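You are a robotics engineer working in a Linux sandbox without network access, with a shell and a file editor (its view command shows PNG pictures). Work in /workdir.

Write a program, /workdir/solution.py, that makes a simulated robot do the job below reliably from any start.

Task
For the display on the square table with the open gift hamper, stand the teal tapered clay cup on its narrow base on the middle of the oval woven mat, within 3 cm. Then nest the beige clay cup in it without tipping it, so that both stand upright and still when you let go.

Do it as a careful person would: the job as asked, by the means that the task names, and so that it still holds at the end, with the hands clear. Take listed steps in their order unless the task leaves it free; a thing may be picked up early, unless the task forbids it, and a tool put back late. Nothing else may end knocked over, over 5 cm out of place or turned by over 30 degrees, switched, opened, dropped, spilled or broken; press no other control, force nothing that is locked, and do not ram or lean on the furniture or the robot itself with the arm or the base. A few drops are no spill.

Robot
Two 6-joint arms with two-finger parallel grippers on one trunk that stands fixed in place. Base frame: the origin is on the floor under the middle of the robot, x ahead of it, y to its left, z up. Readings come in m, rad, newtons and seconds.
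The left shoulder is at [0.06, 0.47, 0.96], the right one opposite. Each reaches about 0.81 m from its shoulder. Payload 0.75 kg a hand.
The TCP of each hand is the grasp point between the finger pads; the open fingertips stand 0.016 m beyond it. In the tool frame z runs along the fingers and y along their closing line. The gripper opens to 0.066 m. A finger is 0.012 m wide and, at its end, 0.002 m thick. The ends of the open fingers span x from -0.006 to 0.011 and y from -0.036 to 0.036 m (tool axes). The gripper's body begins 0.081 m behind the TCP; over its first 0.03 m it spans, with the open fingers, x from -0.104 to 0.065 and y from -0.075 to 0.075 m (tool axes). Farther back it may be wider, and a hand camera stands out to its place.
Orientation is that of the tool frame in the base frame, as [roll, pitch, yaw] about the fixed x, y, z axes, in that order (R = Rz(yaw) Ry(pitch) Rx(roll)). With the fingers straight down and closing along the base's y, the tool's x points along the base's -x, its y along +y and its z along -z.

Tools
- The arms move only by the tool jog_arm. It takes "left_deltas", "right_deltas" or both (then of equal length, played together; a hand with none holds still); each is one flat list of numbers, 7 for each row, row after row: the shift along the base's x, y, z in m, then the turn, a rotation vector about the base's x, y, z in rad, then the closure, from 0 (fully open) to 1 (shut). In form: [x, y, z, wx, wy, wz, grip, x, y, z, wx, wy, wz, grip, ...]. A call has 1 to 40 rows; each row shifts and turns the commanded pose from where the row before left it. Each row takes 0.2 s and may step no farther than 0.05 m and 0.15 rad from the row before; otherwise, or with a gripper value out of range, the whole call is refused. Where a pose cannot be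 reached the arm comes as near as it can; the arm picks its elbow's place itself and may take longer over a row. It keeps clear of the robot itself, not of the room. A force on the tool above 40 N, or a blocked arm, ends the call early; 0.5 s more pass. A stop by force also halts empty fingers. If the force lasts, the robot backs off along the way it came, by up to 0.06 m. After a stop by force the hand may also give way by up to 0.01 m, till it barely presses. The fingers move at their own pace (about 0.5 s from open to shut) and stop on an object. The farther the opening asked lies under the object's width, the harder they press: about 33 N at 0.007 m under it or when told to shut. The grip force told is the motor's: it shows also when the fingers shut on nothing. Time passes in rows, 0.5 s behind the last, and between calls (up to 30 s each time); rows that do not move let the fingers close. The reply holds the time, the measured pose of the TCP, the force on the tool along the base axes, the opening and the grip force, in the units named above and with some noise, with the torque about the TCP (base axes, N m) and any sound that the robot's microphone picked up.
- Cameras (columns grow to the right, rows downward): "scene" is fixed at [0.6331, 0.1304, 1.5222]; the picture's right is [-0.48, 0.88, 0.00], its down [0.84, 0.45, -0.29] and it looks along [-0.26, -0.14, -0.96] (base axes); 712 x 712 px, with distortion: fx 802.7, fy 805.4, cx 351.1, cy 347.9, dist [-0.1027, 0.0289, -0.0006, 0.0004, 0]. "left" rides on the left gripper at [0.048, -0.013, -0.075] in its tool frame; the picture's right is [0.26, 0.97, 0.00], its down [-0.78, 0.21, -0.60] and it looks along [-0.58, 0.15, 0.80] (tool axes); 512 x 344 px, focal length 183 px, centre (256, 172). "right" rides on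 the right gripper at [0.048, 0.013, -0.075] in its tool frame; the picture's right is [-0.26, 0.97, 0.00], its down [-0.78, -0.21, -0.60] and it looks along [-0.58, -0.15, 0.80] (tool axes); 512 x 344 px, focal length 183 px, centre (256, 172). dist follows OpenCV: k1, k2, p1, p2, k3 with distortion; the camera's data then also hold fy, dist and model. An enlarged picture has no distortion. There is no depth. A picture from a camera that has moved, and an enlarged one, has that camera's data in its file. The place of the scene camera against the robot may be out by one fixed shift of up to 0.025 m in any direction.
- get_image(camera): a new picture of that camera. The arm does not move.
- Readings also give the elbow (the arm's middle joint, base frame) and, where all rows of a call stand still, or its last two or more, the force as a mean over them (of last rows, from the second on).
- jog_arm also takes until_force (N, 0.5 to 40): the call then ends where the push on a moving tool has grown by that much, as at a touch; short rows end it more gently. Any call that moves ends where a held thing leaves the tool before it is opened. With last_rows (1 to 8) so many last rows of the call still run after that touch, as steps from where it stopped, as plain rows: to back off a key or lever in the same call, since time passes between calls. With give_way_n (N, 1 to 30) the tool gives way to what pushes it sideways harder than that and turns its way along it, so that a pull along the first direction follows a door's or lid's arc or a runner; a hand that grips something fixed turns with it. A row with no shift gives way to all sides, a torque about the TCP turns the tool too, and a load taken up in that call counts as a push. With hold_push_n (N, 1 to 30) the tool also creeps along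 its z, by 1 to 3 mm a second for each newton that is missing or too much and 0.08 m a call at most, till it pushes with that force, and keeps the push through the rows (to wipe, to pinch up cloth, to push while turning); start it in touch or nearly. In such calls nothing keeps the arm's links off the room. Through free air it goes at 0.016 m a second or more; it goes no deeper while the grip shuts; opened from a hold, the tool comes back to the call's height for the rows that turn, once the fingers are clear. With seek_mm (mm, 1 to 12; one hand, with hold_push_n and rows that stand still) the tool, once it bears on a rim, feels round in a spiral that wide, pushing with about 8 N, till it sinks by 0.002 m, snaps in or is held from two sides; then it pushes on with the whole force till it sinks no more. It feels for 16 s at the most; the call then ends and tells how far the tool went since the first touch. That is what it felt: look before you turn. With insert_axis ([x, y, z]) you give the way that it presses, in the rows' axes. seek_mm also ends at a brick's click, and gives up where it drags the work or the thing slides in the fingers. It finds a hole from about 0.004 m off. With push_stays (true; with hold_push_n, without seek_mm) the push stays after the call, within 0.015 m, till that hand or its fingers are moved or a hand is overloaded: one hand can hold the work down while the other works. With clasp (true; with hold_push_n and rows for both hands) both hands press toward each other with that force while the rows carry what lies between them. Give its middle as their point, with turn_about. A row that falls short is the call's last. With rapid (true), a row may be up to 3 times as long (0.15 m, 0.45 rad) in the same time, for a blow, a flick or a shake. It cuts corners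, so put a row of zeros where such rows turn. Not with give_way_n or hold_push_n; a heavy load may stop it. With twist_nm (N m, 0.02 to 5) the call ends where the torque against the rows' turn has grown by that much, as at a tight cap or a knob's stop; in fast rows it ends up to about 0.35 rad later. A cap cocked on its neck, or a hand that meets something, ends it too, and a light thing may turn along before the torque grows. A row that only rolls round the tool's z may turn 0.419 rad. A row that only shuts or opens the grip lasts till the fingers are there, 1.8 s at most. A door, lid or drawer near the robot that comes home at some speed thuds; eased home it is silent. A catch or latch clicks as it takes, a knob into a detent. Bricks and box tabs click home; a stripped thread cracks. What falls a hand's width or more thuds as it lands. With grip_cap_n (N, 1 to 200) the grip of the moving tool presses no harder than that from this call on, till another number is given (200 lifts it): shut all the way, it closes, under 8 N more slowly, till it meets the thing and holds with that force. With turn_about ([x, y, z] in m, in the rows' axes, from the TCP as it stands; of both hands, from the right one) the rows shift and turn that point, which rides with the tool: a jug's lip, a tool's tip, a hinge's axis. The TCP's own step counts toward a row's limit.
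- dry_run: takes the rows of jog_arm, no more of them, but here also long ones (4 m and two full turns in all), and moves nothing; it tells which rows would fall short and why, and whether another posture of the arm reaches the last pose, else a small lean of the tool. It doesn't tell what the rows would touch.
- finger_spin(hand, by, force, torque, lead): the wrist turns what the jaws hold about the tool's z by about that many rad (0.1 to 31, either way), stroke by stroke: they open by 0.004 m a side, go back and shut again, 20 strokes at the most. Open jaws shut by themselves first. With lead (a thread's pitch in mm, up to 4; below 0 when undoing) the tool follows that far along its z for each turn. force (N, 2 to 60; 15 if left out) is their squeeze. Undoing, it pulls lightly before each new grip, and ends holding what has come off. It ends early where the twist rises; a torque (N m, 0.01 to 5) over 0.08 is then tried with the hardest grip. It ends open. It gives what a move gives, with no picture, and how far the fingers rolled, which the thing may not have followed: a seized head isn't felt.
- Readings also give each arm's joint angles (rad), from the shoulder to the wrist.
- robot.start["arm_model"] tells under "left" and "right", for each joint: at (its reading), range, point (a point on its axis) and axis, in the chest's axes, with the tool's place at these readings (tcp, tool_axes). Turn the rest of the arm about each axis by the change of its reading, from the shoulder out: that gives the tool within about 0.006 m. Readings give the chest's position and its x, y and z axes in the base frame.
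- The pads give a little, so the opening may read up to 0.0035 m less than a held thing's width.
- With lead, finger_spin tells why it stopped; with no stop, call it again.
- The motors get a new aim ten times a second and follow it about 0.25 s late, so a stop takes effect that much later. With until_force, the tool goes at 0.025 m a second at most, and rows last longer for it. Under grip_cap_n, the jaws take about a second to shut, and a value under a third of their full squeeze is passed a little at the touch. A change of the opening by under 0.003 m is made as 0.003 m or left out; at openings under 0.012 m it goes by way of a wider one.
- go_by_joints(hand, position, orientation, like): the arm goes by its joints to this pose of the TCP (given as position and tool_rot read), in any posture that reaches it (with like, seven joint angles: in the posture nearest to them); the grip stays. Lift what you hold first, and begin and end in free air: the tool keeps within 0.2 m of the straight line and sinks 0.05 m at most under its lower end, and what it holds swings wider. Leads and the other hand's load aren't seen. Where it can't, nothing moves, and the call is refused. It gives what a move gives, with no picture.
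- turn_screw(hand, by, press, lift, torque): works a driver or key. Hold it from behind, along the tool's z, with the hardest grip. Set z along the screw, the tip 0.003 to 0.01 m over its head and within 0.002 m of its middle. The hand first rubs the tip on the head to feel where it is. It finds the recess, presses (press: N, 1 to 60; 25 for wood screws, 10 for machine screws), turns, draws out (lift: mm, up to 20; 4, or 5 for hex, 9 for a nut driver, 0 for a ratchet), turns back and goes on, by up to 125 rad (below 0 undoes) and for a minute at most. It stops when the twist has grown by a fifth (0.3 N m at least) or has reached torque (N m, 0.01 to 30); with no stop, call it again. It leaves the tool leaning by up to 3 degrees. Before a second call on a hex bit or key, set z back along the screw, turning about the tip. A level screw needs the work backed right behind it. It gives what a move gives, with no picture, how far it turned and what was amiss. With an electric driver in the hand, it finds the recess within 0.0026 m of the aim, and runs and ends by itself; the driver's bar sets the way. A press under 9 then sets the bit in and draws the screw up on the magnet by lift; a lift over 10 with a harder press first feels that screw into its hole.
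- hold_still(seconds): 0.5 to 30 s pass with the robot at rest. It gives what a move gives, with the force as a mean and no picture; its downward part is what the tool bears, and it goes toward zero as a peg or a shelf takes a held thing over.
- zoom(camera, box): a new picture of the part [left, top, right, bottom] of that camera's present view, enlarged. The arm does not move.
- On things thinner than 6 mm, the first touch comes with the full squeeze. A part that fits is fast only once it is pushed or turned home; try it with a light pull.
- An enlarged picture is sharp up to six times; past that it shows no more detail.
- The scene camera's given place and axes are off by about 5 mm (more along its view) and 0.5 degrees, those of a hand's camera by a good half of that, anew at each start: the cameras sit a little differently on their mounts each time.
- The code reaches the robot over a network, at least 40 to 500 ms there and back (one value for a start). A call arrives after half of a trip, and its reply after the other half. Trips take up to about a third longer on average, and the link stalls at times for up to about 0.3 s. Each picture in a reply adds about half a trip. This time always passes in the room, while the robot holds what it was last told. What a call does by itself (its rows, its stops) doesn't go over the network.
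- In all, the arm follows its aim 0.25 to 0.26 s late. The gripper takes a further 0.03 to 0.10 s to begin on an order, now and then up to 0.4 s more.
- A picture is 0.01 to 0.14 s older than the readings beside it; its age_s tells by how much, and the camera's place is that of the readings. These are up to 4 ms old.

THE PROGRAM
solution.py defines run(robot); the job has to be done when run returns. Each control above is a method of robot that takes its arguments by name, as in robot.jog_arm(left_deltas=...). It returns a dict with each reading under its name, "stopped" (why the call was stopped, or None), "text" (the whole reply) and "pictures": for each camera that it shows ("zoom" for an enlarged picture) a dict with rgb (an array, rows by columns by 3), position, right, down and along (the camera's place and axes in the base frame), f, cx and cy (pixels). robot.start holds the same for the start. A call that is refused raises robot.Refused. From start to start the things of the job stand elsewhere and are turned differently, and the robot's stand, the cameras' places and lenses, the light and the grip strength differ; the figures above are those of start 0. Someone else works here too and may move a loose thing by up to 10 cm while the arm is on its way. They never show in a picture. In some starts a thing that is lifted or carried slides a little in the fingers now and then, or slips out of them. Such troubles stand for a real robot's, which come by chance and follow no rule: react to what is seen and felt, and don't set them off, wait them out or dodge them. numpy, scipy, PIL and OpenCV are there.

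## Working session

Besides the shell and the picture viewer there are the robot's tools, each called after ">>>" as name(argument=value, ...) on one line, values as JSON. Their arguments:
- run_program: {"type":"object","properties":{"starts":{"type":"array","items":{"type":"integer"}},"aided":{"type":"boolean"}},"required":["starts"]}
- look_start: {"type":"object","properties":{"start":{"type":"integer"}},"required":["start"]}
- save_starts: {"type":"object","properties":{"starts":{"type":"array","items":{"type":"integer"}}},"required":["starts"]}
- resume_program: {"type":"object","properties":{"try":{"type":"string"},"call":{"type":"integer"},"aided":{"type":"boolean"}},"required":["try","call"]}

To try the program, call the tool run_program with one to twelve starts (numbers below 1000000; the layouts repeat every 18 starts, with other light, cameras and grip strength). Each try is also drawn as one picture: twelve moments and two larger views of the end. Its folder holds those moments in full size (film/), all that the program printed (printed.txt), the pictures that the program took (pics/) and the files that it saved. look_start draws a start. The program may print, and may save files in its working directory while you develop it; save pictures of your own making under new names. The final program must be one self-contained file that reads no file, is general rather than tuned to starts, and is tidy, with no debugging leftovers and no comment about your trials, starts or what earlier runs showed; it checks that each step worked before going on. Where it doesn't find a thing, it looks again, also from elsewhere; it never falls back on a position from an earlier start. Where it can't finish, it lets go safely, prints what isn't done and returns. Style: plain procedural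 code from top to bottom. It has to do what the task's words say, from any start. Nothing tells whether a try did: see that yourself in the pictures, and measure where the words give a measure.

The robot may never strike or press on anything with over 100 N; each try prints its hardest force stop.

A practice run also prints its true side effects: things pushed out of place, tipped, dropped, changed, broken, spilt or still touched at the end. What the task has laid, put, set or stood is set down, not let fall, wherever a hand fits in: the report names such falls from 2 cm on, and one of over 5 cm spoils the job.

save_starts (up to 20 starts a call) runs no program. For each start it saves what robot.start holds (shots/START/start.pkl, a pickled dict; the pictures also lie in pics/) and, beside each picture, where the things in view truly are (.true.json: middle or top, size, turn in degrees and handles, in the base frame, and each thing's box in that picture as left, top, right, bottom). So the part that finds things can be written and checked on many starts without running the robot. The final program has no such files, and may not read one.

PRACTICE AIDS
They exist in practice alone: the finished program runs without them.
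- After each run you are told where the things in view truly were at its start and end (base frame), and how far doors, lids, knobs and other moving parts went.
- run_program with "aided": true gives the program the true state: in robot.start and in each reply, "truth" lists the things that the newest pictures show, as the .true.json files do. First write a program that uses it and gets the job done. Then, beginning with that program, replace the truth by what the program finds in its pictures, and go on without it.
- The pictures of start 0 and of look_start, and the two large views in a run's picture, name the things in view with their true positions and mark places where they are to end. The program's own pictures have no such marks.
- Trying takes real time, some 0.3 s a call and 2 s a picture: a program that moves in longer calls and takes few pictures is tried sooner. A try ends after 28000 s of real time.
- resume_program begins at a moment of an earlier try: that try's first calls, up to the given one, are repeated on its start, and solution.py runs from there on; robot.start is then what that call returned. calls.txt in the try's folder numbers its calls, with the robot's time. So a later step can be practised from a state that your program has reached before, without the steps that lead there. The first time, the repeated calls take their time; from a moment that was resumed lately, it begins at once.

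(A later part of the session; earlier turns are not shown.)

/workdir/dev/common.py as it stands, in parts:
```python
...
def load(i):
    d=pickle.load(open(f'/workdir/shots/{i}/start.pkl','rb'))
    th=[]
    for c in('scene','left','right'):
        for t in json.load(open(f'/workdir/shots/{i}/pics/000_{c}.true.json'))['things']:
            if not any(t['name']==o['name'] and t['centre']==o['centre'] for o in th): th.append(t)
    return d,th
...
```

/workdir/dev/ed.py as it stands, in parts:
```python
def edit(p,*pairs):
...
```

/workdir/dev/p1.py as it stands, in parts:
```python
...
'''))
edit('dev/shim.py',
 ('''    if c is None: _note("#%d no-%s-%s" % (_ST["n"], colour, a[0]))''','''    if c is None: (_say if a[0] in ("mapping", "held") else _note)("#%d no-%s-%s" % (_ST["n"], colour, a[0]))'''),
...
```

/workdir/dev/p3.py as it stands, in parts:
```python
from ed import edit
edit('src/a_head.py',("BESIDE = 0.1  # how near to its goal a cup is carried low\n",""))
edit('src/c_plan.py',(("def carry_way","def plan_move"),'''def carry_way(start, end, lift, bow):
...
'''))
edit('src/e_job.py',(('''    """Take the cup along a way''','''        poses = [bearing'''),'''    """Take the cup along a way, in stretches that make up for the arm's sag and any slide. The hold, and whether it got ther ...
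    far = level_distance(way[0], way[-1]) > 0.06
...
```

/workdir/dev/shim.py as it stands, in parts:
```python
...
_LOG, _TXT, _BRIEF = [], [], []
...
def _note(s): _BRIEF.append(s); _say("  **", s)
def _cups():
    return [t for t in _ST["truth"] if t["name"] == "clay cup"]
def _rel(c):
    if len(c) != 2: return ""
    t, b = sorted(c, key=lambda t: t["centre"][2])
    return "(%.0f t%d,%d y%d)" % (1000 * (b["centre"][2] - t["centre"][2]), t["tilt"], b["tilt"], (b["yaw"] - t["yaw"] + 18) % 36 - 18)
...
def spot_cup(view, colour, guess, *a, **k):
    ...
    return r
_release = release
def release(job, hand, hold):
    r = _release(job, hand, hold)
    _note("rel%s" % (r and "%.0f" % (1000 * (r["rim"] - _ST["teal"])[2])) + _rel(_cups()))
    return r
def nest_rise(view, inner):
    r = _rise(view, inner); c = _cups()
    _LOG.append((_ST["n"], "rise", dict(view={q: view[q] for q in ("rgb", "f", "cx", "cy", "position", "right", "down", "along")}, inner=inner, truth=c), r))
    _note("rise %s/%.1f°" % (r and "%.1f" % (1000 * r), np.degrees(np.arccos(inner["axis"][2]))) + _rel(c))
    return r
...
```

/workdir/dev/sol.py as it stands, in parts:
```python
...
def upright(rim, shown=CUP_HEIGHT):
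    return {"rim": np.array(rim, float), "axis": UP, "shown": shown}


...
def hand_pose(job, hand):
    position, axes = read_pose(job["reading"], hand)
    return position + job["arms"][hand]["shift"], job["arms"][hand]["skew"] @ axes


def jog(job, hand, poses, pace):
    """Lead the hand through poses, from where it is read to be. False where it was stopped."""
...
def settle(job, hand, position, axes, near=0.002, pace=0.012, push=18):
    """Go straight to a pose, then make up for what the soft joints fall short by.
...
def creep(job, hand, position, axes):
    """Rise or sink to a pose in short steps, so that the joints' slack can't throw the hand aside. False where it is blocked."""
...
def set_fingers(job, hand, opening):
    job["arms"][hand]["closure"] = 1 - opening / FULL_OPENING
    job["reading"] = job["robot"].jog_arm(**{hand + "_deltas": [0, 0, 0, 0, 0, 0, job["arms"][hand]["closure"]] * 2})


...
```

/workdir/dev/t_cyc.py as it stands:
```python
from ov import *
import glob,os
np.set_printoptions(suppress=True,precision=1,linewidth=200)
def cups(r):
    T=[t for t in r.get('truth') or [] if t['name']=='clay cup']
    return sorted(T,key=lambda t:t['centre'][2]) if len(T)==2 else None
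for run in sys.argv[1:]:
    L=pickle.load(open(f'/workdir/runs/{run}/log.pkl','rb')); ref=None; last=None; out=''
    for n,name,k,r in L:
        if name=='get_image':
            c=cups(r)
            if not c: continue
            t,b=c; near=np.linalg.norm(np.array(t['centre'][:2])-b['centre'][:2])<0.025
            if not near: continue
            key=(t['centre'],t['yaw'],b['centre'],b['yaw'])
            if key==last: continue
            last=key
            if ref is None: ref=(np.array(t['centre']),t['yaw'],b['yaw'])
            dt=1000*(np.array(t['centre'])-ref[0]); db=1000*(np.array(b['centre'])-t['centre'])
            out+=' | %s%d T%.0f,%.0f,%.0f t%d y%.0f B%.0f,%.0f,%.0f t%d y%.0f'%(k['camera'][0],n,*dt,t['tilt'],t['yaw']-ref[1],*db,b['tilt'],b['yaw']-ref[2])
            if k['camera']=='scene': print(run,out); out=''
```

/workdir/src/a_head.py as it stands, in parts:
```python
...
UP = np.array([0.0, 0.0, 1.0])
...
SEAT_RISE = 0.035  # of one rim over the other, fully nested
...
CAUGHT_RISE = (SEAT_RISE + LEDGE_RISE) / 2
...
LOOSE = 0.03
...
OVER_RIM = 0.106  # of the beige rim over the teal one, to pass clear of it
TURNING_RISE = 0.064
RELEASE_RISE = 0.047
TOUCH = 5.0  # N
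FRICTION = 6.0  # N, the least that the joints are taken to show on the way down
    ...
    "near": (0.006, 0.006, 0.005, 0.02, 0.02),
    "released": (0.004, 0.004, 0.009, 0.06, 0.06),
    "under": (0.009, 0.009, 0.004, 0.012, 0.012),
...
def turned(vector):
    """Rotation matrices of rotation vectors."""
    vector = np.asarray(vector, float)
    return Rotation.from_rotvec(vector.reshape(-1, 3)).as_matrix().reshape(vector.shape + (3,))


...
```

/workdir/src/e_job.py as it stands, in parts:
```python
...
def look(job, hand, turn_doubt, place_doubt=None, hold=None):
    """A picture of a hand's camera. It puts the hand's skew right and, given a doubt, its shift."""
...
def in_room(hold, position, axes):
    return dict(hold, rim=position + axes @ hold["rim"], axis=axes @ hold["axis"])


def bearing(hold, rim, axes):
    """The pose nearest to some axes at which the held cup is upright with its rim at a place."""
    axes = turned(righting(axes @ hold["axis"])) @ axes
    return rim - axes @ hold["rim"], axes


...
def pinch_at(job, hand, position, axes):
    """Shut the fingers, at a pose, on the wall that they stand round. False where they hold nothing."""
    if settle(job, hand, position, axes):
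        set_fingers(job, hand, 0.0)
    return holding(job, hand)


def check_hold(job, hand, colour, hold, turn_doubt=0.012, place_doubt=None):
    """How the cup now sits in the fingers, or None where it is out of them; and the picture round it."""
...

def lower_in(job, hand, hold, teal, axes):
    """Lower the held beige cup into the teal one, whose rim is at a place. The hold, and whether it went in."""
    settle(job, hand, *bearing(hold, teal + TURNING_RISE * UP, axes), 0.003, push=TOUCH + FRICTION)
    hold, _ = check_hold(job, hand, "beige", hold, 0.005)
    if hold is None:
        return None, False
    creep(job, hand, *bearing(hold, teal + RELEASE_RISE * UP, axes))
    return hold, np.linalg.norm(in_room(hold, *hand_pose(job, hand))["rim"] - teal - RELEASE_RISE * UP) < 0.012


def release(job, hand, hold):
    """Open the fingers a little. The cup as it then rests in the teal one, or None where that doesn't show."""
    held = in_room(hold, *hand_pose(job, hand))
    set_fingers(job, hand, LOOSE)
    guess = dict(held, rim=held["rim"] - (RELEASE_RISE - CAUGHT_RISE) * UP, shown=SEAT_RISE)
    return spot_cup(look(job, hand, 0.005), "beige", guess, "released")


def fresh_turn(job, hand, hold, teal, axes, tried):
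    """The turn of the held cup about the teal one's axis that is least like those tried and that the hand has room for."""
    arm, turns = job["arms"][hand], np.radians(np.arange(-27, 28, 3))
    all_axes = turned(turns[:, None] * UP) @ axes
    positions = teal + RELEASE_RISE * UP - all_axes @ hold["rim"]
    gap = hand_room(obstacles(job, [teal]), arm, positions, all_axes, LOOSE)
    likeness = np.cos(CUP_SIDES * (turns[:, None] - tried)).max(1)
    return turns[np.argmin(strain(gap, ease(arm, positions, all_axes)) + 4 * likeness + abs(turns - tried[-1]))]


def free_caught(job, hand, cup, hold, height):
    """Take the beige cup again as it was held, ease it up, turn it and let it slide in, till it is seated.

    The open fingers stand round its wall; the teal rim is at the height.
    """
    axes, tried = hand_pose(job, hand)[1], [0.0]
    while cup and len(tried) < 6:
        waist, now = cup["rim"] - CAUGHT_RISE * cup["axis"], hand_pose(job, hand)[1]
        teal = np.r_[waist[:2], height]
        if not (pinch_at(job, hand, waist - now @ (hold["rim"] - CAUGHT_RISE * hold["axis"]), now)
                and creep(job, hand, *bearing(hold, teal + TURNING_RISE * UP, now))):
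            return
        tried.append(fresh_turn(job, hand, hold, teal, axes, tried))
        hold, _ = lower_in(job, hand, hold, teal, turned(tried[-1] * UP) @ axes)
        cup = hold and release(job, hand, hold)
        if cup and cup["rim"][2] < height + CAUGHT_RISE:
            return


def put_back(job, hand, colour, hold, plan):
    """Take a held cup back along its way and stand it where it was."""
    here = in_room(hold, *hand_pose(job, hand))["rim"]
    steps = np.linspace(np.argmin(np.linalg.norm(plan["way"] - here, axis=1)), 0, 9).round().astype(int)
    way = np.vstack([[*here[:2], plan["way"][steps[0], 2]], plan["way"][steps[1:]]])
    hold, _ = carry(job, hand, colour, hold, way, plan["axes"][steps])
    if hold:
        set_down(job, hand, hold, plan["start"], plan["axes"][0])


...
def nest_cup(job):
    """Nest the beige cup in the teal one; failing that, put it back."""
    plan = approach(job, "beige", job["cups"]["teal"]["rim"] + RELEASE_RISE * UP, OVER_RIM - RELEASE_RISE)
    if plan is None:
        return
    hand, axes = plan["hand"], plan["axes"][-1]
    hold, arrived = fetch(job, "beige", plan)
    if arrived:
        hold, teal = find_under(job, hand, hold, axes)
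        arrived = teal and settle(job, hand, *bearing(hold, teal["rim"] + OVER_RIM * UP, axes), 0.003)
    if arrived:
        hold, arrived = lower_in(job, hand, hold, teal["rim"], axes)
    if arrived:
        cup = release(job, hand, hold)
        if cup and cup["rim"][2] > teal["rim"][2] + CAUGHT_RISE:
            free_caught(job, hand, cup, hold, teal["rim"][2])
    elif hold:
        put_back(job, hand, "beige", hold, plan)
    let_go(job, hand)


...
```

>>> run_program(starts=[0,1,4,5,6,13], aided=true)

```text
start 0: the program ran to its end; ended at 190 s after 157 calls; force stops 0; side effects: none; picture: runs/015_start0/film.png
truly, at the start (base frame, m): clay cup middle [0.587, 0.177, 0.661], turned -135.0 degrees; oval woven mat middle [0.443, 0.007, 0.623], turned -135.0 degrees; clay cup middle [0.487, -0.17, 0.661], turned 137.0 degrees; agarbatti stick middle [0.393, -0.081, 0.712], turned -135.0 degrees; snack jar middle [0.645, 0.097, 0.717], turned -170.0 degrees; incense box middle [0.552, -0.233, 0.737], turned -143.0 degrees; incense holder middle [0.387, -0.087, 0.641], turned -135.0 degrees; snack jar middle [0.631, 0.021, 0.718], turned -162.0 degrees; snack jar middle [0.614, -0.106, 0.726], turned -146.0 degrees; snack jar middle [0.709, 0.063, 0.736], turned -178.0 degrees; incense box middle [0.699, -0.004, 0.756], turned -115.0 degrees; spice jar middle [0.67, -0.059, 0.725], turned -154.0 degrees; hamper insert middle [0.657, -0.015, 0.654], turned -102.0 degrees; hamper box middle [0.683, -0.021, 0.672], turned -102.0 degrees
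truly, at the end (base frame, m): clay cup middle [0.452, 0.014, 0.667], turned -144.0 degrees; oval woven mat middle [0.443, 0.007, 0.623], turned -135.0 degrees; clay cup middle [0.452, 0.014, 0.702], turned -180.0 degrees; agarbatti stick middle [0.393, -0.081, 0.712], turned -135.0 degrees; incense holder middle [0.387, -0.087, 0.641], turned -135.0 degrees
Done: the cups stand nested on the middle of the mat.
S teal:l28 #25 slide-7 d+1 S beige:r14 in46(45 t2,1 y10) rel44(44 t0,2 y10) in47(46 t2,1 y16) rel45(45 t0,3 y16) in48(47 t2,1 y-12) rel35(35 t0,2 y0) S rise 34.0/1.9°(35 t0,2 y0) | 190s 157 calls cpu 28

start 1: the program ran to its end; ended at 163 s after 150 calls; force stops 1, the hardest at 40 N; side effects: none; picture: runs/015_start1/film.png
truly, at the start (base frame, m): clay cup middle [0.62, 0.214, 0.661], turned -135.0 degrees; oval woven mat middle [0.476, 0.045, 0.623], turned -135.0 degrees; clay cup middle [0.496, -0.158, 0.661], turned -49.0 degrees; agarbatti stick middle [0.426, -0.043, 0.712], turned -135.0 degrees; incense holder middle [0.42, -0.05, 0.641], turned -135.0 degrees; incense box middle [0.585, -0.196, 0.737], turned -143.0 degrees; snack jar middle [0.647, -0.068, 0.726], turned -146.0 degrees; snack jar middle [0.678, 0.135, 0.717], turned -170.0 degrees; snack jar middle [0.664, 0.058, 0.718], turned -162.0 degrees; spice jar middle [0.703, -0.022, 0.725], turned -154.0 degrees
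truly, at the end (base frame, m): clay cup middle [0.487, 0.048, 0.667], turned -141.0 degrees; oval woven mat middle [0.476, 0.045, 0.623], turned -135.0 degrees; clay cup middle [0.487, 0.048, 0.702], turned -69.0 degrees; agarbatti stick middle [0.427, -0.043, 0.712], turned -135.0 degrees
Done: the cups stand nested on the middle of the mat.
S teal:l28 d-0 S beige:r35 in48(45 t0,3 y-16) rel50(45 t0,3 y-16) in48(44 t1,2 y-12) rel48(45 t0,3 y-13) #137!stopped in row 1 (right hand): the force on the to S rise 34.0/2.2°(35 t0,3 y0) | 163s 150 calls cpu 24

start 4: the program ran to its end; ended at 166 s after 108 calls; force stops 0; side effects: none; picture: runs/015_start4/film.png
truly, at the start (base frame, m): clay cup middle [0.597, 0.158, 0.661], turned 55.0 degrees; oval woven mat middle [0.465, -0.015, 0.623], turned -135.0 degrees; clay cup middle [0.498, -0.202, 0.661], turned -127.0 degrees; agarbatti stick middle [0.416, -0.103, 0.712], turned -135.0 degrees; incense box middle [0.574, -0.256, 0.737], turned -143.0 degrees; incense holder middle [0.409, -0.11, 0.641], turned -135.0 degrees; snack jar middle [0.637, -0.128, 0.726], turned -146.0 degrees; spice jar middle [0.693, -0.082, 0.725], turned -154.0 degrees; snack jar middle [0.653, -0.002, 0.718], turned -162.0 degrees; snack jar middle [0.667, 0.075, 0.717], turned -170.0 degrees; incense box middle [0.722, -0.027, 0.756], turned -115.0 degrees; hamper insert middle [0.679, -0.038, 0.654], turned -102.0 degrees; hamper box middle [0.706, -0.044, 0.672], turned -102.0 degrees; hamper lid middle [0.794, -0.063, 0.763], turned -102.0 degrees; snack jar middle [0.732, 0.041, 0.736], turned -178.0 degrees; display table middle [0.617, -0.082, 0.31], turned -135.0 degrees
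truly, at the end (base frame, m): clay cup middle [0.469, -0.016, 0.667], turned 36.0 degrees; oval woven mat middle [0.465, -0.015, 0.623], turned -135.0 degrees; clay cup middle [0.469, -0.016, 0.702], turned 180.0 degrees; agarbatti stick middle [0.416, -0.103, 0.712], turned -135.0 degrees; incense holder middle [0.409, -0.109, 0.641], turned -135.0 degrees
Done: the cups stand nested on the middle of the mat.
S teal:l28 #27 slide-11 d+2 S beige:r-7 lost S beige:r21 in45(46 t0,1 y6) rel34(35 t0,1 y0) S rise 33.5/0.9°(35 t0,1 y0) | 166s 108 calls cpu 29

start 5: the program ran to its end; ended at 348 s after 229 calls; force stops 0; side effects: none; picture: runs/015_start5/film.png
truly, at the start (base frame, m): clay cup middle [0.59, 0.189, 0.661], turned -27.0 degrees; oval woven mat middle [0.452, -0.002, 0.623], turned -135.0 degrees; clay cup middle [0.497, -0.18, 0.661], turned 27.0 degrees; agarbatti stick middle [0.402, -0.09, 0.712], turned -135.0 degrees; incense box middle [0.561, -0.242, 0.737], turned -143.0 degrees; incense holder middle [0.396, -0.096, 0.641], turned -135.0 degrees; snack jar middle [0.623, -0.115, 0.726], turned -146.0 degrees; snack jar middle [0.654, 0.088, 0.717], turned -170.0 degrees; snack jar middle [0.64, 0.012, 0.718], turned -162.0 degrees; spice jar middle [0.679, -0.068, 0.725], turned -154.0 degrees
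truly, at the end (base frame, m): clay cup middle [0.47, 0.004, 0.667], turned -51.0 degrees; oval woven mat middle [0.452, -0.002, 0.623], turned -135.0 degrees; clay cup middle [0.47, 0.004, 0.701], turned 21.0 degrees; agarbatti stick middle [0.402, -0.09, 0.712], turned -135.0 degrees; incense holder middle [0.396, -0.096, 0.641], turned -135.0 degrees
Done: the cups stand nested on the middle of the mat.
S teal:l28 lost S teal:l21 d-0 S beige:r-7 in48(48 t0,1 y-14) rel45(45 t0,1 y-14) in45(45 t0,1 y4) rel37(38 t0,8 y0) S rise 36.0/7.7°(38 t0,8 y0) beige:l21 in47(47 t0,2 y-17) rel44(45 t0,2 y-17) in46(46 t0,1 y9) rel34(34 t0,0 y0) S rise 33.0/0.4°(34 t0,0 y0) | 348s 229 calls cpu 42

start 6: the program ran to its end; ended at 221 s after 174 calls; force stops 0; side effects: none; picture: runs/015_start6/film.png
truly, at the start (base frame, m): clay cup middle [0.3, 0.709, 0.661], turned -90.0 degrees; oval woven mat middle [0.318, 0.487, 0.623], turned -90.0 degrees; clay cup middle [0.468, 0.373, 0.661], turned 66.0 degrees; agarbatti stick middle [0.345, 0.39, 0.712], turned -90.0 degrees; incense box middle [0.565, 0.394, 0.737], turned -98.0 degrees; snack jar middle [0.519, 0.528, 0.726], turned -101.0 degrees; incense holder middle [0.345, 0.381, 0.641], turned -90.0 degrees; snack jar middle [0.441, 0.629, 0.718], turned -117.0 degrees; spice jar middle [0.526, 0.601, 0.725], turned -109.0 degrees; incense box middle [0.507, 0.66, 0.756], turned -70.0 degrees; snack jar middle [0.397, 0.694, 0.717], turned -125.0 degrees; snack jar middle [0.467, 0.715, 0.736], turned -133.0 degrees; hamper lid middle [0.584, 0.686, 0.763], turned -57.0 degrees; hamper insert middle [0.485, 0.622, 0.654], turned -57.0 degrees; hamper box middle [0.508, 0.637, 0.672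], turned -57.0 degrees
truly, at the end (base frame, m): clay cup middle [0.304, 0.485, 0.667], turned -149.0 degrees; oval woven mat middle [0.318, 0.487, 0.623], turned -90.0 degrees; clay cup middle [0.303, 0.485, 0.704], turned 67.0 degrees; agarbatti stick middle [0.345, 0.39, 0.712], turned -90.0 degrees; incense holder middle [0.345, 0.381, 0.641], turned -90.0 degrees
Done: the cups stand nested on the middle of the mat.
S teal:l35 d+4 S beige:l-7 #68 slide+7 in47(45 t3,2 y-1) rel39(38 t0,8 y1) S rise 36.5/7.5°(38 t0,8 y1) beige:l14 in48(48 t1,3 y-17) rel45(45 t0,2 y-16) in47(47 t0,2 y-7) rel36(37 t0,6 y0) S rise 35.5/6.0°(37 t0,6 y0) | 221s 174 calls cpu 35

start 13: the program ran to its end; ended at 202 s after 136 calls; force stops 0; side effects: none; picture: runs/015_start13/film.png
truly, at the start (base frame, m): clay cup middle [0.579, 0.226, 0.661], turned -135.0 degrees; oval woven mat middle [0.435, 0.056, 0.623], turned -135.0 degrees; clay cup middle [0.45, -0.146, 0.661], turned 124.0 degrees; agarbatti stick middle [0.385, -0.032, 0.712], turned -135.0 degrees; incense box middle [0.544, -0.185, 0.737], turned -143.0 degrees; snack jar middle [0.606, -0.057, 0.726], turned -146.0 degrees; incense holder middle [0.379, -0.038, 0.641], turned -135.0 degrees; snack jar middle [0.637, 0.146, 0.717], turned -170.0 degrees; spice jar middle [0.662, -0.011, 0.725], turned -154.0 degrees; snack jar middle [0.623, 0.069, 0.718], turned -162.0 degrees; incense box middle [0.691, 0.045, 0.756], turned -115.0 degrees; snack jar middle [0.701, 0.112, 0.736], turned -178.0 degrees; hamper insert middle [0.649, 0.033, 0.654], turned -102.0 degrees; hamper lid middle [0.764, 0.009, 0.763], turned -102.0 degrees; hamper box middle [0.675, 0.028, 0.672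], turned -102.0 degrees; display table middle [0.586, -0.011, 0.31], turned -135.0 degrees
truly, at the end (base frame, m): clay cup middle [0.435, 0.048, 0.667], turned -129.0 degrees; oval woven mat middle [0.435, 0.056, 0.623], turned -135.0 degrees; clay cup middle [0.435, 0.049, 0.703], turned 51.0 degrees; agarbatti stick middle [0.385, -0.032, 0.712], turned -135.0 degrees
Done: the cups stand nested on the middle of the mat.
S teal:l14 lost S teal:l14 d-0 S beige:r28 in44(45 t2,1 y17) rel43(45 t0,1 y17) in46(49 t0,1 y0) rel34(36 t0,4 y0) S rise 34.5/4.3°(36 t0,4 y0) | 202s 136 calls cpu 32
```

```bash
cd /workdir; grep -n "" runs/015_start1/log.txt | sed -n '/LOWERED/,$p' | cut -d: -f2- | cut -c1-175 | grep -v "look turn" | head -90
```

```text
    LOWERED aim [0.4836 0.0407 0.7066] high 48.0
  ** in48(45 t0,3 y-16)
#87 103.3s r 2 rows d=[0. 0. 0.] -> [0.4617, 0.0752, 0.7314] err [ 0. -5. -9.] deg [-1.  1. -0.] F [2.2, 3.3, 3.9] w 0.0306/0N 
#88 get_image right [0.484, 0.047, 0.667] t0 y-153 [0.484, 0.047, 0.712] t3 y-97
    spot beige released rim [0.4833 0.0408 0.7562] moved [ 0.9 -0.4  9.1] tilt [-0.4 -2.6] val 0.49 seen 0.49 sharp 1.17 tint 0.30
  ** rel50(45 t0,3 y-16)
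#89 104.7s r 2 rows d=[ 3.  5. 11.] -> [0.4628, 0.0762, 0.7364] err [-2. -4. -6.] deg [-1.  0. -0.] F [-17.7, -27.8, 6.8] w 0.0306/0N 
#90 105.5s r 1 rows d=[2. 4. 0.] -> [0.4649, 0.0802, 0.7365] err [0. 0. 0.] deg [-0.  0. -0.] F [-18.7, -28.1, 8.4] w 0.0306/0N 
#91 106.7s r 2 rows d=[0. 0. 0.] -> [0.4659, 0.0812, 0.7362] err [ 1.  1. -0.] deg [ 0. -0.  0.] F [7.4, 12.2, 2.3] w 0.0083/33N 
#92 107.5s r 1 rows d=[-2. -1.  4.] -> [0.4639, 0.0805, 0.7361] err [-0.  1. -4.] deg [-0.  0.  0.] F [15.3, 26.1, -1.0] w 0.0079/33N 
#93 108.2s r 1 rows d=[ 0. -1.  4.] -> [0.4638, 0.0796, 0.7364] err [-0. -0. -4.] deg [-0. -0.  0.] F [15.8, 27.3, -4.4] w 0.0079/33N 
#94 109.0s r 1 rows d=[0. 0. 4.] -> [0.4637, 0.0791, 0.7364] err [-1. -1. -4.] deg [-0.  0.  0.] F [16.4, 26.2, -5.4] w 0.0079/34N 
#95 109.8s r 1 rows d=[1. 1. 4.] -> [0.463, 0.0773, 0.7365] err [-1. -2. -4.] deg [-1.  0. -0.] F [6.7, 10.0, -4.8] w 0.0079/33N 
#96 110.5s r 1 rows d=[1. 2. 4.] -> [0.4636, 0.078, 0.7367] err [-1. -2. -4.] deg [-0.  0. -1.] F [15.3, 25.2, -7.2] w 0.0079/33N 
#97 111.3s r 1 rows d=[1. 2. 4.] -> [0.4635, 0.0781, 0.7367] err [-1. -2. -4.] deg [-0.  0. -0.] F [10.8, 18.2, -9.6] w 0.0079/33N 
#98 112.1s r 1 rows d=[1. 2. 4.] -> [0.4628, 0.0786, 0.7366] err [-1. -1. -4.] deg [-0.  0.  0.] F [2.7, 4.9, -7.9] w 0.0079/32N 
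#99 112.8s r 1 rows d=[1. 1. 4.] -> [0.4633, 0.0779, 0.737] err [-1. -2. -4.] deg [-0.  0. -0.] F [-3.7, -6.2, -6.9] w 0.0079/33N 
#100 113.6s r 1 rows d=[1. 2. 4.] -> [0.464, 0.0782, 0.7379] err [-0. -2. -3.] deg [-0.  0. -0.] F [0.5, -2.0, -7.4] w 0.0079/33N 
#101 114.5s r 1 rows d=[0. 2. 4.] -> [0.4649, 0.0798, 0.7415] err [ 1.  0. -0.] deg [-0. -0. -0.] F [3.8, 5.7, -9.7] w 0.0079/33N 
#102 115.2s r 1 rows d=[-1. -0.  4.] -> [0.4648, 0.0819, 0.7468] err [1. 2. 1.] deg [ 0. -0.  0.] F [6.8, 10.7, -10.8] w 0.0079/33N 
#103 116.0s r 1 rows d=[-1. -2.  4.] -> [0.4649, 0.0813, 0.7533] err [1. 2. 2.] deg [ 0. -0. -0.] F [8.6, 12.1, -10.2] w 0.0079/33N 
#104 116.8s r 1 rows d=[-1. -2.  3.] -> [0.4645, 0.0817, 0.7595] err [0. 2. 3.] deg [ 0. -0.  0.] F [17.2, 29.4, -11.5] w 0.0079/33N 
#105 118.2s r 3 rows d=[-4. -5. -3.] -> [0.4592, 0.0767, 0.7558] err [-1. -0. -1.] deg [ 0.  0. -0.] F [17.2, 28.3, -9.9] w 0.0079/33N 
#106 get_image right [0.487, 0.048, 0.667] t0 y-142 [0.486, 0.049, 0.731] t6 y-83
    spot beige held rim [0.4826 0.0394 0.7747] moved [-1.3 -0.8  5.3] tilt [ 3.7 -3.8] val 0.64 seen 0.35 sharp 1.19 tint 0.69
#107 119.7s r 2 rows d=[ 1. -0. -4.] -> [0.4638, 0.0812, 0.779] err [ 3.  5. 27.] deg [ 2. -1.  0.] F [-19.4, -28.6, 3.4] w 0.0079/33N 
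#108 120.6s r 1 rows d=[-3. -5. -4.] -> [0.4615, 0.0754, 0.7753] err [ 1. -1.  0.] deg [ 0.  0. -0.] F [-18.9, -27.4, 2.9] w 0.0079/33N 
#109 121.4s r 1 rows d=[-1.  1. -4.] -> [0.4616, 0.0766, 0.7736] err [ 1. -0.  2.] deg [ 0. -0. -0.] F [-6.6, -10.3, 3.6] w 0.0079/33N 
#110 122.1s r 1 rows d=[-1.  0. -4.] -> [0.4619, 0.0774, 0.7715] err [1. 1. 2.] deg [ 0. -0.  0.] F [4.3, 8.3, 2.6] w 0.0079/33N 
#111 122.9s r 1 rows d=[-1. -1. -4.] -> [0.4605, 0.0769, 0.7674] err [ 0.  0. -0.] deg [ 0. -0.  0.] F [-2.3, -2.2, 2.9] w 0.0079/33N 
#112 123.7s r 1 rows d=[-0. -0. -4.] -> [0.4588, 0.0756, 0.7624] err [-2. -1. -1.] deg [-0.  0.  0.] F [-5.9, -10.7, 4.6] w 0.0079/34N 
#113 124.5s r 1 rows d=[ 2.  1. -4.] -> [0.4592, 0.0761, 0.7548] err [-1. -1. -4.] deg [-0.  0.  0.] F [-19.2, -30.9, 4.7] w 0.0079/33N 
#114 125.2s r 1 rows d=[ 1.  1. -4.] -> [0.4605, 0.0779, 0.7512] err [0. 1. 0.] deg [-0. -0.  0.] F [-8.8, -14.4, 4.1] w 0.0079/33N 
#115 126.1s r 1 rows d=[-0. -1. -4.] -> [0.462, 0.0797, 0.7519] err [2. 3. 5.] deg [ 1. -1.  0.] F [4.2, 7.1, 2.7] w 0.0079/34N 
#116 126.9s r 1 rows d=[-2. -3. -4.] -> [0.4594, 0.0752, 0.743] err [-1. -1. -5.] deg [ 0.  0. -0.] F [7.7, 12.6, 0.4] w 0.0079/33N 
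#117 127.6s r 1 rows d=[ 1.  1. -4.] -> [0.46, 0.0744, 0.7399] err [-0. -2.  1.] deg [-0.  0. -0.] F [-10.1, -15.5, 5.8] w 0.0079/33N 
#118 128.4s r 1 rows d=[ 0.  2. -4.] -> [0.4615, 0.0761, 0.7364] err [ 1. -1.  1.] deg [-0. -0.  0.] F [-19.0, -29.7, 5.6] w 0.0079/33N 
#119 129.2s r 1 rows d=[-1.  1. -2.] -> [0.4615, 0.0764, 0.7362] err [ 1. -0.  2.] deg [-0. -0.  0.] F [-17.7, -27.3, 6.7] w 0.0079/33N 
#120 129.9s r 1 rows d=[-1.  0. -2.] -> [0.462, 0.0779, 0.7359] err [2. 1. 1.] deg [ 0. -1. -0.] F [15.2, 20.9, 4.4] w 0.0079/32N 
#121 130.7s r 1 rows d=[-2. -1. -1.] -> [0.4611, 0.0781, 0.7355] err [1. 1. 1.] deg [ 0. -0.  1.] F [15.0, 20.2, 2.0] w 0.0076/33N 
#122 get_image right [0.487, 0.05, 0.668] t1 y-141 [0.487, 0.051, 0.712] t2 y-81
    LOWERED aim [0.4851 0.0405 0.7066] high 47.8
  ** in48(44 t1,2 y-12)
#123 132.0s r 2 rows d=[0. 0. 0.] -> [0.4579, 0.0777, 0.734] err [-3. -0. -2.] deg [-0.  1. -0.] F [-10.3, -16.9, 5.5] w 0.0295/0N 
#124 get_image right [0.488, 0.049, 0.667] t0 y-140 [0.488, 0.049, 0.712] t3 y-81
    spot beige released rim [0.4883 0.0402 0.7545] moved [ 2.4 -1.8  7.5] tilt [ 1.9 -0.7] val 0.60 seen 0.55 sharp 1.06 tint 0.54
  ** rel48(45 t0,3 y-13)
#125 133.2s r 1 rows d=[ 6. -0.  0.] -> [0.461, 0.0767, 0.7319] err [-3. -1. -2.] deg [-0.  0. -0.] F [-20.3, -29.8, 7.3] w 0.0295/0N 
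#126 134.0s r 1 rows d=[3. 1. 0.] -> [0.4636, 0.076, 0.7313] err [-1. -2. -1.] deg [-0.  0. -0.] F [-19.4, -26.5, 8.1] w 0.0295/0N 
#127 135.2s r 2 rows d=[0. 0. 0.] -> [0.4638, 0.0768, 0.7314] err [0. 1. 0.] deg [-0. -0.  0.] F [-20.0, -29.3, 7.1] w 0.0083/33N 
#128 136.0s r 1 rows d=[0. 1. 4.] -> [0.4654, 0.076, 0.7317] err [ 1. -2. -4.] deg [-0.  0. -0.] F [-5.6, -6.2, 2.7] w 0.0083/34N 
#129 136.7s r 1 rows d=[-1.  2.  4.] -> [0.4641, 0.0773, 0.7304] err [-0. -0. -5.] deg [ 0. -0. -0.] F [17.4, 26.6, -2.5] w 0.0079/33N 
#130 137.5s r 1 rows d=[0. 0. 4.] -> [0.4632, 0.0766, 0.7305] err [-1. -1. -4.] deg [-0. -0. -0.] F [19.8, 29.0, -5.7] w 0.0079/33N 
#131 138.3s r 1 rows d=[1. 1. 4.] -> [0.4626, 0.0758, 0.7304] err [-2. -2. -4.] deg [-1.  0.  0.] F [-5.2, -6.0, -3.1] w 0.0079/33N 
#132 139.1s r 1 rows d=[2. 2. 4.] -> [0.4634, 0.0775, 0.7352] err [-1. -0.  1.] deg [-0.  0. -0.] F [-8.5, -12.4, 0.2] w 0.0079/32N 
#133 139.8s r 1 rows d=[1. 0. 4.] -> [0.4635, 0.0787, 0.7362] err [-1.  1. -3.] deg [-0.  0.  0.] F [0.1, 3.0, -2.7] w 0.0079/33N 
#134 140.6s r 1 rows d=[ 1. -1.  4.] -> [0.4629, 0.0764, 0.7325] err [-1. -1. -8.] deg [-0.  0.  0.] F [19.0, 30.9, -10.4] w 0.0079/33N 
#135 141.4s r 1 rows d=[1. 1. 4.] -> [0.4628, 0.0759, 0.7323] err [-1. -2. -4.] deg [-1.  1.  0.] F [6.3, 8.6, -8.4] w 0.0079/32N 
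#136 142.1s r 1 rows d=[1. 2. 4.] -> [0.4651, 0.078, 0.7351] err [ 1.  0. -1.] deg [ 0. -0.  0.] F [20.0, 28.6, -11.3] w 0.0079/33N 
#137 143.4s r 1 rows d=[-1. -0.  4.] -> [0.4649, 0.0778, 0.7407] err [1. 0. 2.] deg [ 0. -0. -0.] F [-12.2, -17.3, 1.6] w 0.0079/33N stopped in row 1 (right hand): the force o
  ** #137!stopped in row 1 (right hand): the force on the to
#138 144.6s r 2 rows d=[0. 0. 0.] -> [0.4652, 0.0778, 0.7409] err [0. 0. 0.] deg [-0. -0.  0.] F [-1.9, -2.8, 1.6] w 0.0299/0N 
#139 145.9s r 4 rows d=[-0.  0. 50.] -> [0.4638, 0.0744, 0.7686] err [ -1.  -3. -22.] deg [-1.  1. -0.] F [3.7, 4.6, -7.9] w 0.0299/0N 
#140 146.9s r 2 rows d=[ 1.  3. 22.] -> [0.465, 0.079, 0.7907] err [ 0.  1. -0.] deg [-0.  0.  0.] F [7.2, 11.1, -8.6] w 0.0299/0N 
#141 148.1s r 2 rows d=[0. 0. 0.] -> [0.4656, 0.08, 0.7944] err [1. 1. 4.] deg [ 0. -0.  0.] F [8.8, 13.8, -7.4] w 0.0439/0N 
#142 152.4s r 19 rows d=[-329. -264.  187.] -> [0.1431, -0.1802, 1.0054] err [ 7.  3. 24.] deg [ 1. -0. -1.] F [0.6, -0.4, -9.4] w 0.0439/0N 
#143 get_image scene [0.487, 0.048, 0.667] t0 y-141 [0.487, 0.048, 0.702] t3 y-69
#144 zoom scene [0.487, 0.048, 0.667] t0 y-141 [0.487, 0.048, 0.702] t3 y-69
    spot beige mapping rim [0.4888 0.0412 0.7492] moved [10.7  1.9 33.2] tilt [ 1.  -1.1] val 0.84 seen 1.00 sharp 1.32 tint 0.90
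#145 zoom scene [0.487, 0.048, 0.667] t0 y-141 [0.487, 0.048, 0.702] t3 y-69
#145 no-teal-mapping
#146 zoom scene [0.487, 0.048, 0.667] t0 y-141 [0.487, 0.048, 0.702] t3 y-69
#146 no-teal-mapping
  ** S
    survey {'hamper': [0.72, 0.01, -1.782], 'carton': [0.586, -0.203, 0.662], 'holder': [0.421, -0.055, 0.0], 'mat': [0.482, 0.039, 0.727]} {'beige': [0.488, 0.041, 0.746], 't
#147 159.3s l 13 rows d=[178.   3. -87.] -> [0.322, 0.181, 0.9252] err [ 0. -1.  6.] deg [-1.  0.  0.] F [-0.5, -2.4, 5.7] w 0.0443/0N 
#148 get_image left [0.487, 0.048, 0.667] t0 y-141 [0.487, 0.048, 0.702] t3 y-69
#149 zoom left [0.487, 0.048, 0.667] t0 y-141 [0.487, 0.048, 0.702] t3 y-69
    spot beige nested rim [0.4857 0.0445 0.7519] moved [-2.6  3.6  5.4] tilt [ 2.1 -0.8] val 1.17 seen 1.00 sharp 1.42 tint 0.56
  ** rise 34.0/2.2°(35 t0,3 y0)
#150 163.0s l 12 rows d=[-186.    3.   56.] -> [0.1356, 0.1871, 0.9674] err [ -1.   3. -14.] deg [ 2.  0. -1.] F [1.6, -1.2, -9.1] w 0.0443/0N 
```

```bash
cd /workdir/dev; python t_cyc.py 015_start0 015_start5 015_start6 015_start13; grep -h "SETDOWN" -B1 ../runs/015_start*/log.txt | cut -c1-150
```

```text
#36 get_image left [0.451, 0.011, 0.668] t1 y-161 [0.487, -0.17, 0.661] t0 y137
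    SETDOWN aim [0.4457 0.0034 0.707 ] high 0.5
--
#33 get_image left [0.477, 0.043, 0.668] t1 y-154 [0.496, -0.158, 0.661] t0 y-49
    SETDOWN aim [0.4815 0.0408 0.707 ] high -0.5
--
#45 get_image left [0.435, 0.051, 0.668] t1 y-128 [0.45, -0.146, 0.661] t0 y124
    SETDOWN aim [0.4394 0.0611 0.707 ] high -0.3
--
#37 get_image left [0.469, -0.015, 0.668] t2 y36 [0.498, -0.202, 0.661] t0 y-127
    SETDOWN aim [ 0.4651 -0.0248  0.707 ] high 2.4
--
#60 get_image left [0.467, 0.004, 0.668] t1 y-54 [0.497, -0.18, 0.661] t0 y27
    SETDOWN aim [ 0.4469 -0.0064  0.707 ] high -0.4
--
#36 get_image left [0.312, 0.486, 0.67] t1 y-141 [0.468, 0.373, 0.661] t0 y66
    SETDOWN aim [0.3298 0.4828 0.707 ] high 3.7
```

```bash
cd /workdir/dev; cat t_lag2.py; cat > t_j.py <<'EOF'
import pickle,sys,numpy as np
np.set_printoptions(suppress=True,precision=2,linewidth=200)
L=pickle.load(open(f'/workdir/runs/{sys.argv[1]}/log.pkl','rb')); h=sys.argv[2]; a,b=map(int,sys.argv[3:5]); prev=None
for n,name,k,r in L:
    if name in('jog_arm','get_image') and h+'_joint angles' in r:
        q=np.degrees(r[h+'_joint angles'])
        if a<=n<=b: print(n,name[:3],'%.1f'%r['clock'],(1000*np.reshape(k.get(h+'_deltas',[0]*7),(-1,7))[:,:3].sum(0)).round(),np.degrees(np.reshape(k.get(h+'_deltas',[0]*7),(-1,7))[:,3:6].sum(0)).round(1),'dq',q-prev,r[h+'_contact_force'],r[h+'_torque'])
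        prev=q
EOF
python t_j.py 015_start1 right 86 122
```

```text
from ov import *
import glob,os
np.set_printoptions(suppress=True,precision=1,linewidth=200)
def joints(arm,p,A):
    st=S.stance_of(arm,p,A); _,ax,rise=S.forearm(arm,st); fore=np.arcsin(ax[2,2])
    return np.r_[st[0],rise,fore-rise,st[3:]]
def data(run):
    L=pickle.load(open(f'/workdir/runs/{run}/log.pkl','rb')); st=L[0][3]
    arms={h:S.describe_arm(st,h) for h in S.HANDS}; aim={h:S.read_pose(st,h) for h in S.HANDS}; last=st; out=[]
    for n,name,k,r in L:
        if name!='jog_arm': continue
        for h in S.HANDS:
            if h+'_deltas' not in k: continue
            rows=np.reshape(k[h+'_deltas'],(-1,7)); p,A=aim[h]
            for w in rows: p=p+w[:3]; A=S.turned(w[3:6])@A
            now=S.read_pose(r,h)
            if r['stopped']: aim[h]=now; continue
            aim[h]=(p,A); q=joints(arms[h],*now); q0=joints(arms[h],*S.read_pose(last,h))
            out.append(dict(n=n,h=h,e=joints(arms[h],p,A)-q,dq=q-q0,q=q,lag=p-now[0],F=np.array(r[h+'_contact_force']),rows=len(rows),w=r[h+'_grip_width'],dx=now[0]-S.read_pose(last,h)[0]))
        last=r
    return out
if __name__=='__main__':
    for run in sys.argv[1:]:
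        D=data(run)
        for h in S.HANDS:
            X=[d for d in D if d['h']==h and d['rows']<=4 and d['w']>0.02]; e=np.degrees([d['e'] for d in X]); dq=np.degrees([d['dq'] for d in X])
            print(run,h,len(X),' | '.join('j%d +%s -%s'%(j,*['%.2f±%.2f(%d)'%(np.median(e[m,j]),e[m,j].std(),m.sum()) if m.any() else '' for m in(dq[:,j]>0.4,dq[:,j]<-0.4)]) for j in range(6)))
87 jog 103.3 [0. 0. 0.] [0. 0. 0.] dq [-0.29  0.63  0.    0.    0.92  0.17 -0.46] [2.2, 3.3, 3.9] [0.3, -0.04, 0.03]
89 jog 104.7 [ 3.  5. 11.] [0. 0. 0.] dq [ 0.    0.52  0.   -2.29  0.97  2.75 -1.2 ] [-17.7, -27.8, 6.8] [0.21, -0.2, 0.1]
90 jog 105.5 [2. 4. 0.] [ 0.7 -0.5  0.2] dq [ 0.    1.15  0.   -2.41  0.4   0.57 -0.4 ] [-18.7, -28.1, 8.4] [0.18, -0.16, 0.09]
91 jog 106.7 [0. 0. 0.] [0. 0. 0.] dq [ 0.    0.23  0.   -0.23 -0.17 -0.29  0.11] [7.4, 12.2, 2.3] [-0.36, 0.32, -0.19]
92 jog 107.5 [-2. -1.  4.] [ 0.6 -1.3  0.1] dq [ 0.17 -1.49  0.    3.72 -2.12 -3.21  1.66] [15.3, 26.1, -1.0] [-0.42, 0.32, -0.2]
93 jog 108.2 [ 0. -1.  4.] [ 0.1 -0.  -0.3] dq [ 0.   -0.29  0.    0.57 -0.57 -0.23  0.52] [15.8, 27.3, -4.4] [0.03, 0.1, 0.0]
94 jog 109.0 [0. 0. 4.] [ 0.3  0.1 -0.3] dq [-0.11  0.    0.    0.    0.52  0.11 -0.29] [16.4, 26.2, -5.4] [0.23, -0.29, 0.18]
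95 jog 109.8 [1. 1. 4.] [ 0.1 -0.2 -0.2] dq [ 0.11 -0.23  0.    0.   -0.11  0.8   0.57] [6.7, 10.0, -4.8] [0.36, -0.09, 0.13]
96 jog 110.5 [1. 2. 4.] [ 0.5 -0.4  0.3] dq [ 0.    0.    0.    0.11 -0.23 -0.52  0.4 ] [15.3, 25.2, -7.2] [-0.26, 0.24, -0.11]
97 jog 111.3 [1. 2. 4.] [ 0.2 -0.3  0.5] dq [ 0.    0.    0.    0.11 -0.06 -0.06 -0.29] [10.8, 18.2, -9.6] [0.22, -0.15, 0.16]
98 jog 112.1 [1. 2. 4.] [ 0.3 -0.1  0.1] dq [ 0.   0.   0.   0.   0.4  0.  -0.8] [2.7, 4.9, -7.9] [0.01, -0.1, 0.06]
99 jog 112.8 [1. 1. 4.] [ 0.4 -0.3 -0.4] dq [-0.11  0.    0.    0.    0.    0.29  0.4 ] [-3.7, -6.2, -6.9] [0.34, -0.01, 0.14]
100 jog 113.6 [1. 2. 4.] [ 0.4 -0.3  0.1] dq [ 0.   -0.11  0.    0.   -0.34 -0.23  0.4 ] [0.5, -2.0, -7.4] [0.0, 0.15, -0.11]
101 jog 114.5 [0. 2. 4.] [ 0.2 -0.1  0.2] dq [ 0.11 -0.06  0.   -0.29  0.    0.11 -0.23] [3.8, 5.7, -9.7] [-0.26, 0.07, -0.1]
102 jog 115.2 [-1. -0.  4.] [0.1 0.1 0.1] dq [ 0.   -0.52  0.   -0.11  0.63  0.   -0.57] [6.8, 10.7, -10.8] [0.12, -0.12, 0.04]
103 jog 116.0 [-1. -2.  4.] [-0.4  0.1 -0.1] dq [ 0.   -0.8   0.    0.4   0.    0.63  0.  ] [8.6, 12.1, -10.2] [0.34, 0.01, 0.06]
104 jog 116.8 [-1. -2.  3.] [-0.2  0.2  0.2] dq [ 0.   -0.69  0.    0.11  0.57  0.46 -1.03] [17.2, 29.4, -11.5] [0.24, -0.21, 0.12]
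105 jog 118.2 [-4. -5. -3.] [-0.2  0.   8.7] dq [ -1.6   -3.04   0.     6.76   7.39  -6.19 -13.18] [17.2, 28.3, -9.9] [-0.3, 0.12, -0.04]
107 jog 119.7 [ 1. -0. -4.] [-3.7  3.8  0.2] dq [-0.52  1.2   0.   -8.31  5.04  9.8  -5.61] [-19.4, -28.6, 3.4] [0.22, -0.2, 0.05]
108 jog 120.6 [-3. -5. -4.] [-1.9  1.1 -0.5] dq [ 0.    0.34  0.   -0.69  0.06  2.64  0.11] [-18.9, -27.4, 2.9] [0.22, -0.22, 0.01]
109 jog 121.4 [-1.  1. -4.] [-0.2 -0.3  0. ] dq [ 0.11  0.34  0.   -0.4  -0.57 -0.11  0.63] [-6.6, -10.3, 3.6] [-0.21, 0.29, -0.06]
110 jog 122.1 [-1.  0. -4.] [-0.   0.1  0.1] dq [ 0.    0.11  0.    0.34 -0.11 -0.92  0.  ] [4.3, 8.3, 2.6] [-0.25, 0.18, -0.06]
111 jog 122.9 [-1. -1. -4.] [-0.4  0.3 -0. ] dq [ 0.11  0.29  0.    0.    0.    0.   -0.23] [-2.3, -2.2, 2.9] [0.1, -0.08, 0.02]
112 jog 123.7 [-0. -0. -4.] [-0.1  0.1 -0.2] dq [0.11 0.4  0.   0.   0.   0.29 0.29] [-5.9, -10.7, 4.6] [-0.21, 0.27, -0.05]
113 jog 124.5 [ 2.  1. -4.] [ 0.3 -0.3 -0.1] dq [ 0.    1.32  0.   -1.15  0.    0.    0.  ] [-19.2, -30.9, 4.7] [0.34, -0.16, 0.03]
114 jog 125.2 [ 1.  1. -4.] [ 0.5 -0.4 -0.1] dq [ 0.    0.63  0.   -0.4  -0.29 -0.8   0.34] [-8.8, -14.4, 4.1] [-0.23, 0.28, -0.05]
115 jog 126.1 [-0. -1. -4.] [ 0.1  0.1 -0. ] dq [ 0.    0.06  0.    0.   -0.23 -0.86  0.17] [4.2, 7.1, 2.7] [-0.31, 0.22, -0.05]
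116 jog 126.9 [-2. -3. -4.] [-0.5  0.6  0. ] dq [-0.23  0.    0.    1.43  0.52 -0.52 -0.11] [7.7, 12.6, 0.4] [-0.29, 0.1, -0.07]
117 jog 127.6 [ 1.  1. -4.] [-0.1 -0.4  0.1] dq [ 0.    0.34  0.    0.   -0.52 -0.29  0.34] [-10.1, -15.5, 5.8] [-0.24, 0.26, -0.02]
118 jog 128.4 [ 0.  2. -4.] [ 0.1 -0.2  0.2] dq [ 0.    1.09  0.   -1.49  0.    0.29 -0.34] [-19.0, -29.7, 5.6] [0.2, -0.21, 0.06]
119 jog 129.2 [-1.  1. -2.] [ 0.2  0.1 -0. ] dq [ 0.    0.11  0.   -0.11  0.    0.11  0.  ] [-17.7, -27.3, 6.7] [0.05, 0.0, -0.03]
120 jog 129.9 [-1.  0. -2.] [ 0.2  0.1 -0. ] dq [ 0.11  0.    0.    0.29 -0.46 -1.03  0.4 ] [15.2, 20.9, 4.4] [-0.7, 0.28, -0.14]
121 jog 130.7 [-2. -1. -1.] [-0.2  0.6  0.1] dq [-0.11 -0.11  0.    0.29  0.97 -0.17 -1.09] [15.0, 20.2, 2.0] [-0.51, -0.07, -0.11]
```

```bash
cd /workdir/dev; cat > p4.py <<'EOF'
from ed import edit
edit('src/a_head.py',("RELEASE_RISE = 0.047\n","ENTRY_RISE = 0.047\nRELEASE_RISE = 0.037\n"))
edit('src/e_job.py',
 (("def lower_in","def fresh_turn"),'''def lower_in(job, hand, hold, teal, axes):
    """Lower the held beige cup into the teal one, whose rim is at a place. The hold, and whether it went in."""
    settle(job, hand, *bearing(hold, teal + TURNING_RISE * UP, axes), 0.003, push=TOUCH + FRICTION)
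    hold, _ = check_hold(job, hand, "beige", hold, 0.005)
    if hold is None:
        return None, False
    creep(job, hand, *bearing(hold, teal + ENTRY_RISE * UP, axes))
    if np.linalg.norm(in_room(hold, *hand_pose(job, hand))["rim"] - teal - ENTRY_RISE * UP) > 0.012:
        return hold, False
    jog(job, hand, [bearing(hold, teal + RELEASE_RISE * UP, axes)], 0.003)
    return hold, True


def release(job, hand, teal):
    """Open the fingers a little. The beige cup where it is then seen to be caught high in the teal one, else None."""
    set_fingers(job, hand, LOOSE)
    cup = spot_cup(look(job, hand, 0.005), "beige", upright(teal + CAUGHT_RISE * UP, SEAT_RISE), "released")
    return cup if cup and cup["rim"][2] > teal[2] + CAUGHT_RISE + 0.0015 else None


'''),
 ("positions = teal + RELEASE_RISE * UP - all_axes","positions = teal + ENTRY_RISE * UP - all_axes"),
 (('''        teal = np.r_[waist[:2], height]''','''def put_back'''),'''        teal, position = np.r_[waist[:2], height], waist - now @ (hold["rim"] - CAUGHT_RISE * hold["axis"])
        creep(job, hand, position, now)
        if not pinch_at(job, hand, position, now):
            return
        creep(job, hand, *bearing(hold, teal + TURNING_RISE * UP, now))
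        tried.append(fresh_turn(job, hand, hold, teal, axes, tried))
        hold, _ = lower_in(job, hand, hold, teal, turned(tried[-1] * UP) @ axes)
        cup = hold and release(job, hand, teal)


'''),
 ('''job["cups"]["teal"]["rim"] + RELEASE_RISE * UP, OVER_RIM - RELEASE_RISE)''','''job["cups"]["teal"]["rim"] + ENTRY_RISE * UP, OVER_RIM - ENTRY_RISE)'''),
 ('''        cup = release(job, hand, hold)
        if cup and cup["rim"][2] > teal["rim"][2] + CAUGHT_RISE:
            free_caught(job, hand, cup, hold, teal["rim"][2])
''','''        free_caught(job, hand, release(job, hand, teal["rim"]), hold, teal["rim"][2])
'''),
)
edit('src/a_head.py',('"released": (0.004, 0.004, 0.009','"released": (0.006, 0.006, 0.009'))
edit('dev/shim.py',(("_release = release","def nest_rise"),'''_release = release
def release(job, hand, teal):
    r = _release(job, hand, teal); c = _LOG[-1][3]
    _note("rel%s" % (c and "%.0f/%.0f°" % (1000 * (c["rim"] - teal)[2], np.degrees(np.arccos(c["axis"][2])))) + _rel(_cups()))
    return r
'''))
EOF
python p4.py && bash build.sh dev/shim.py; cd ..; python -c "import solution"
```

```text
(no output)
```

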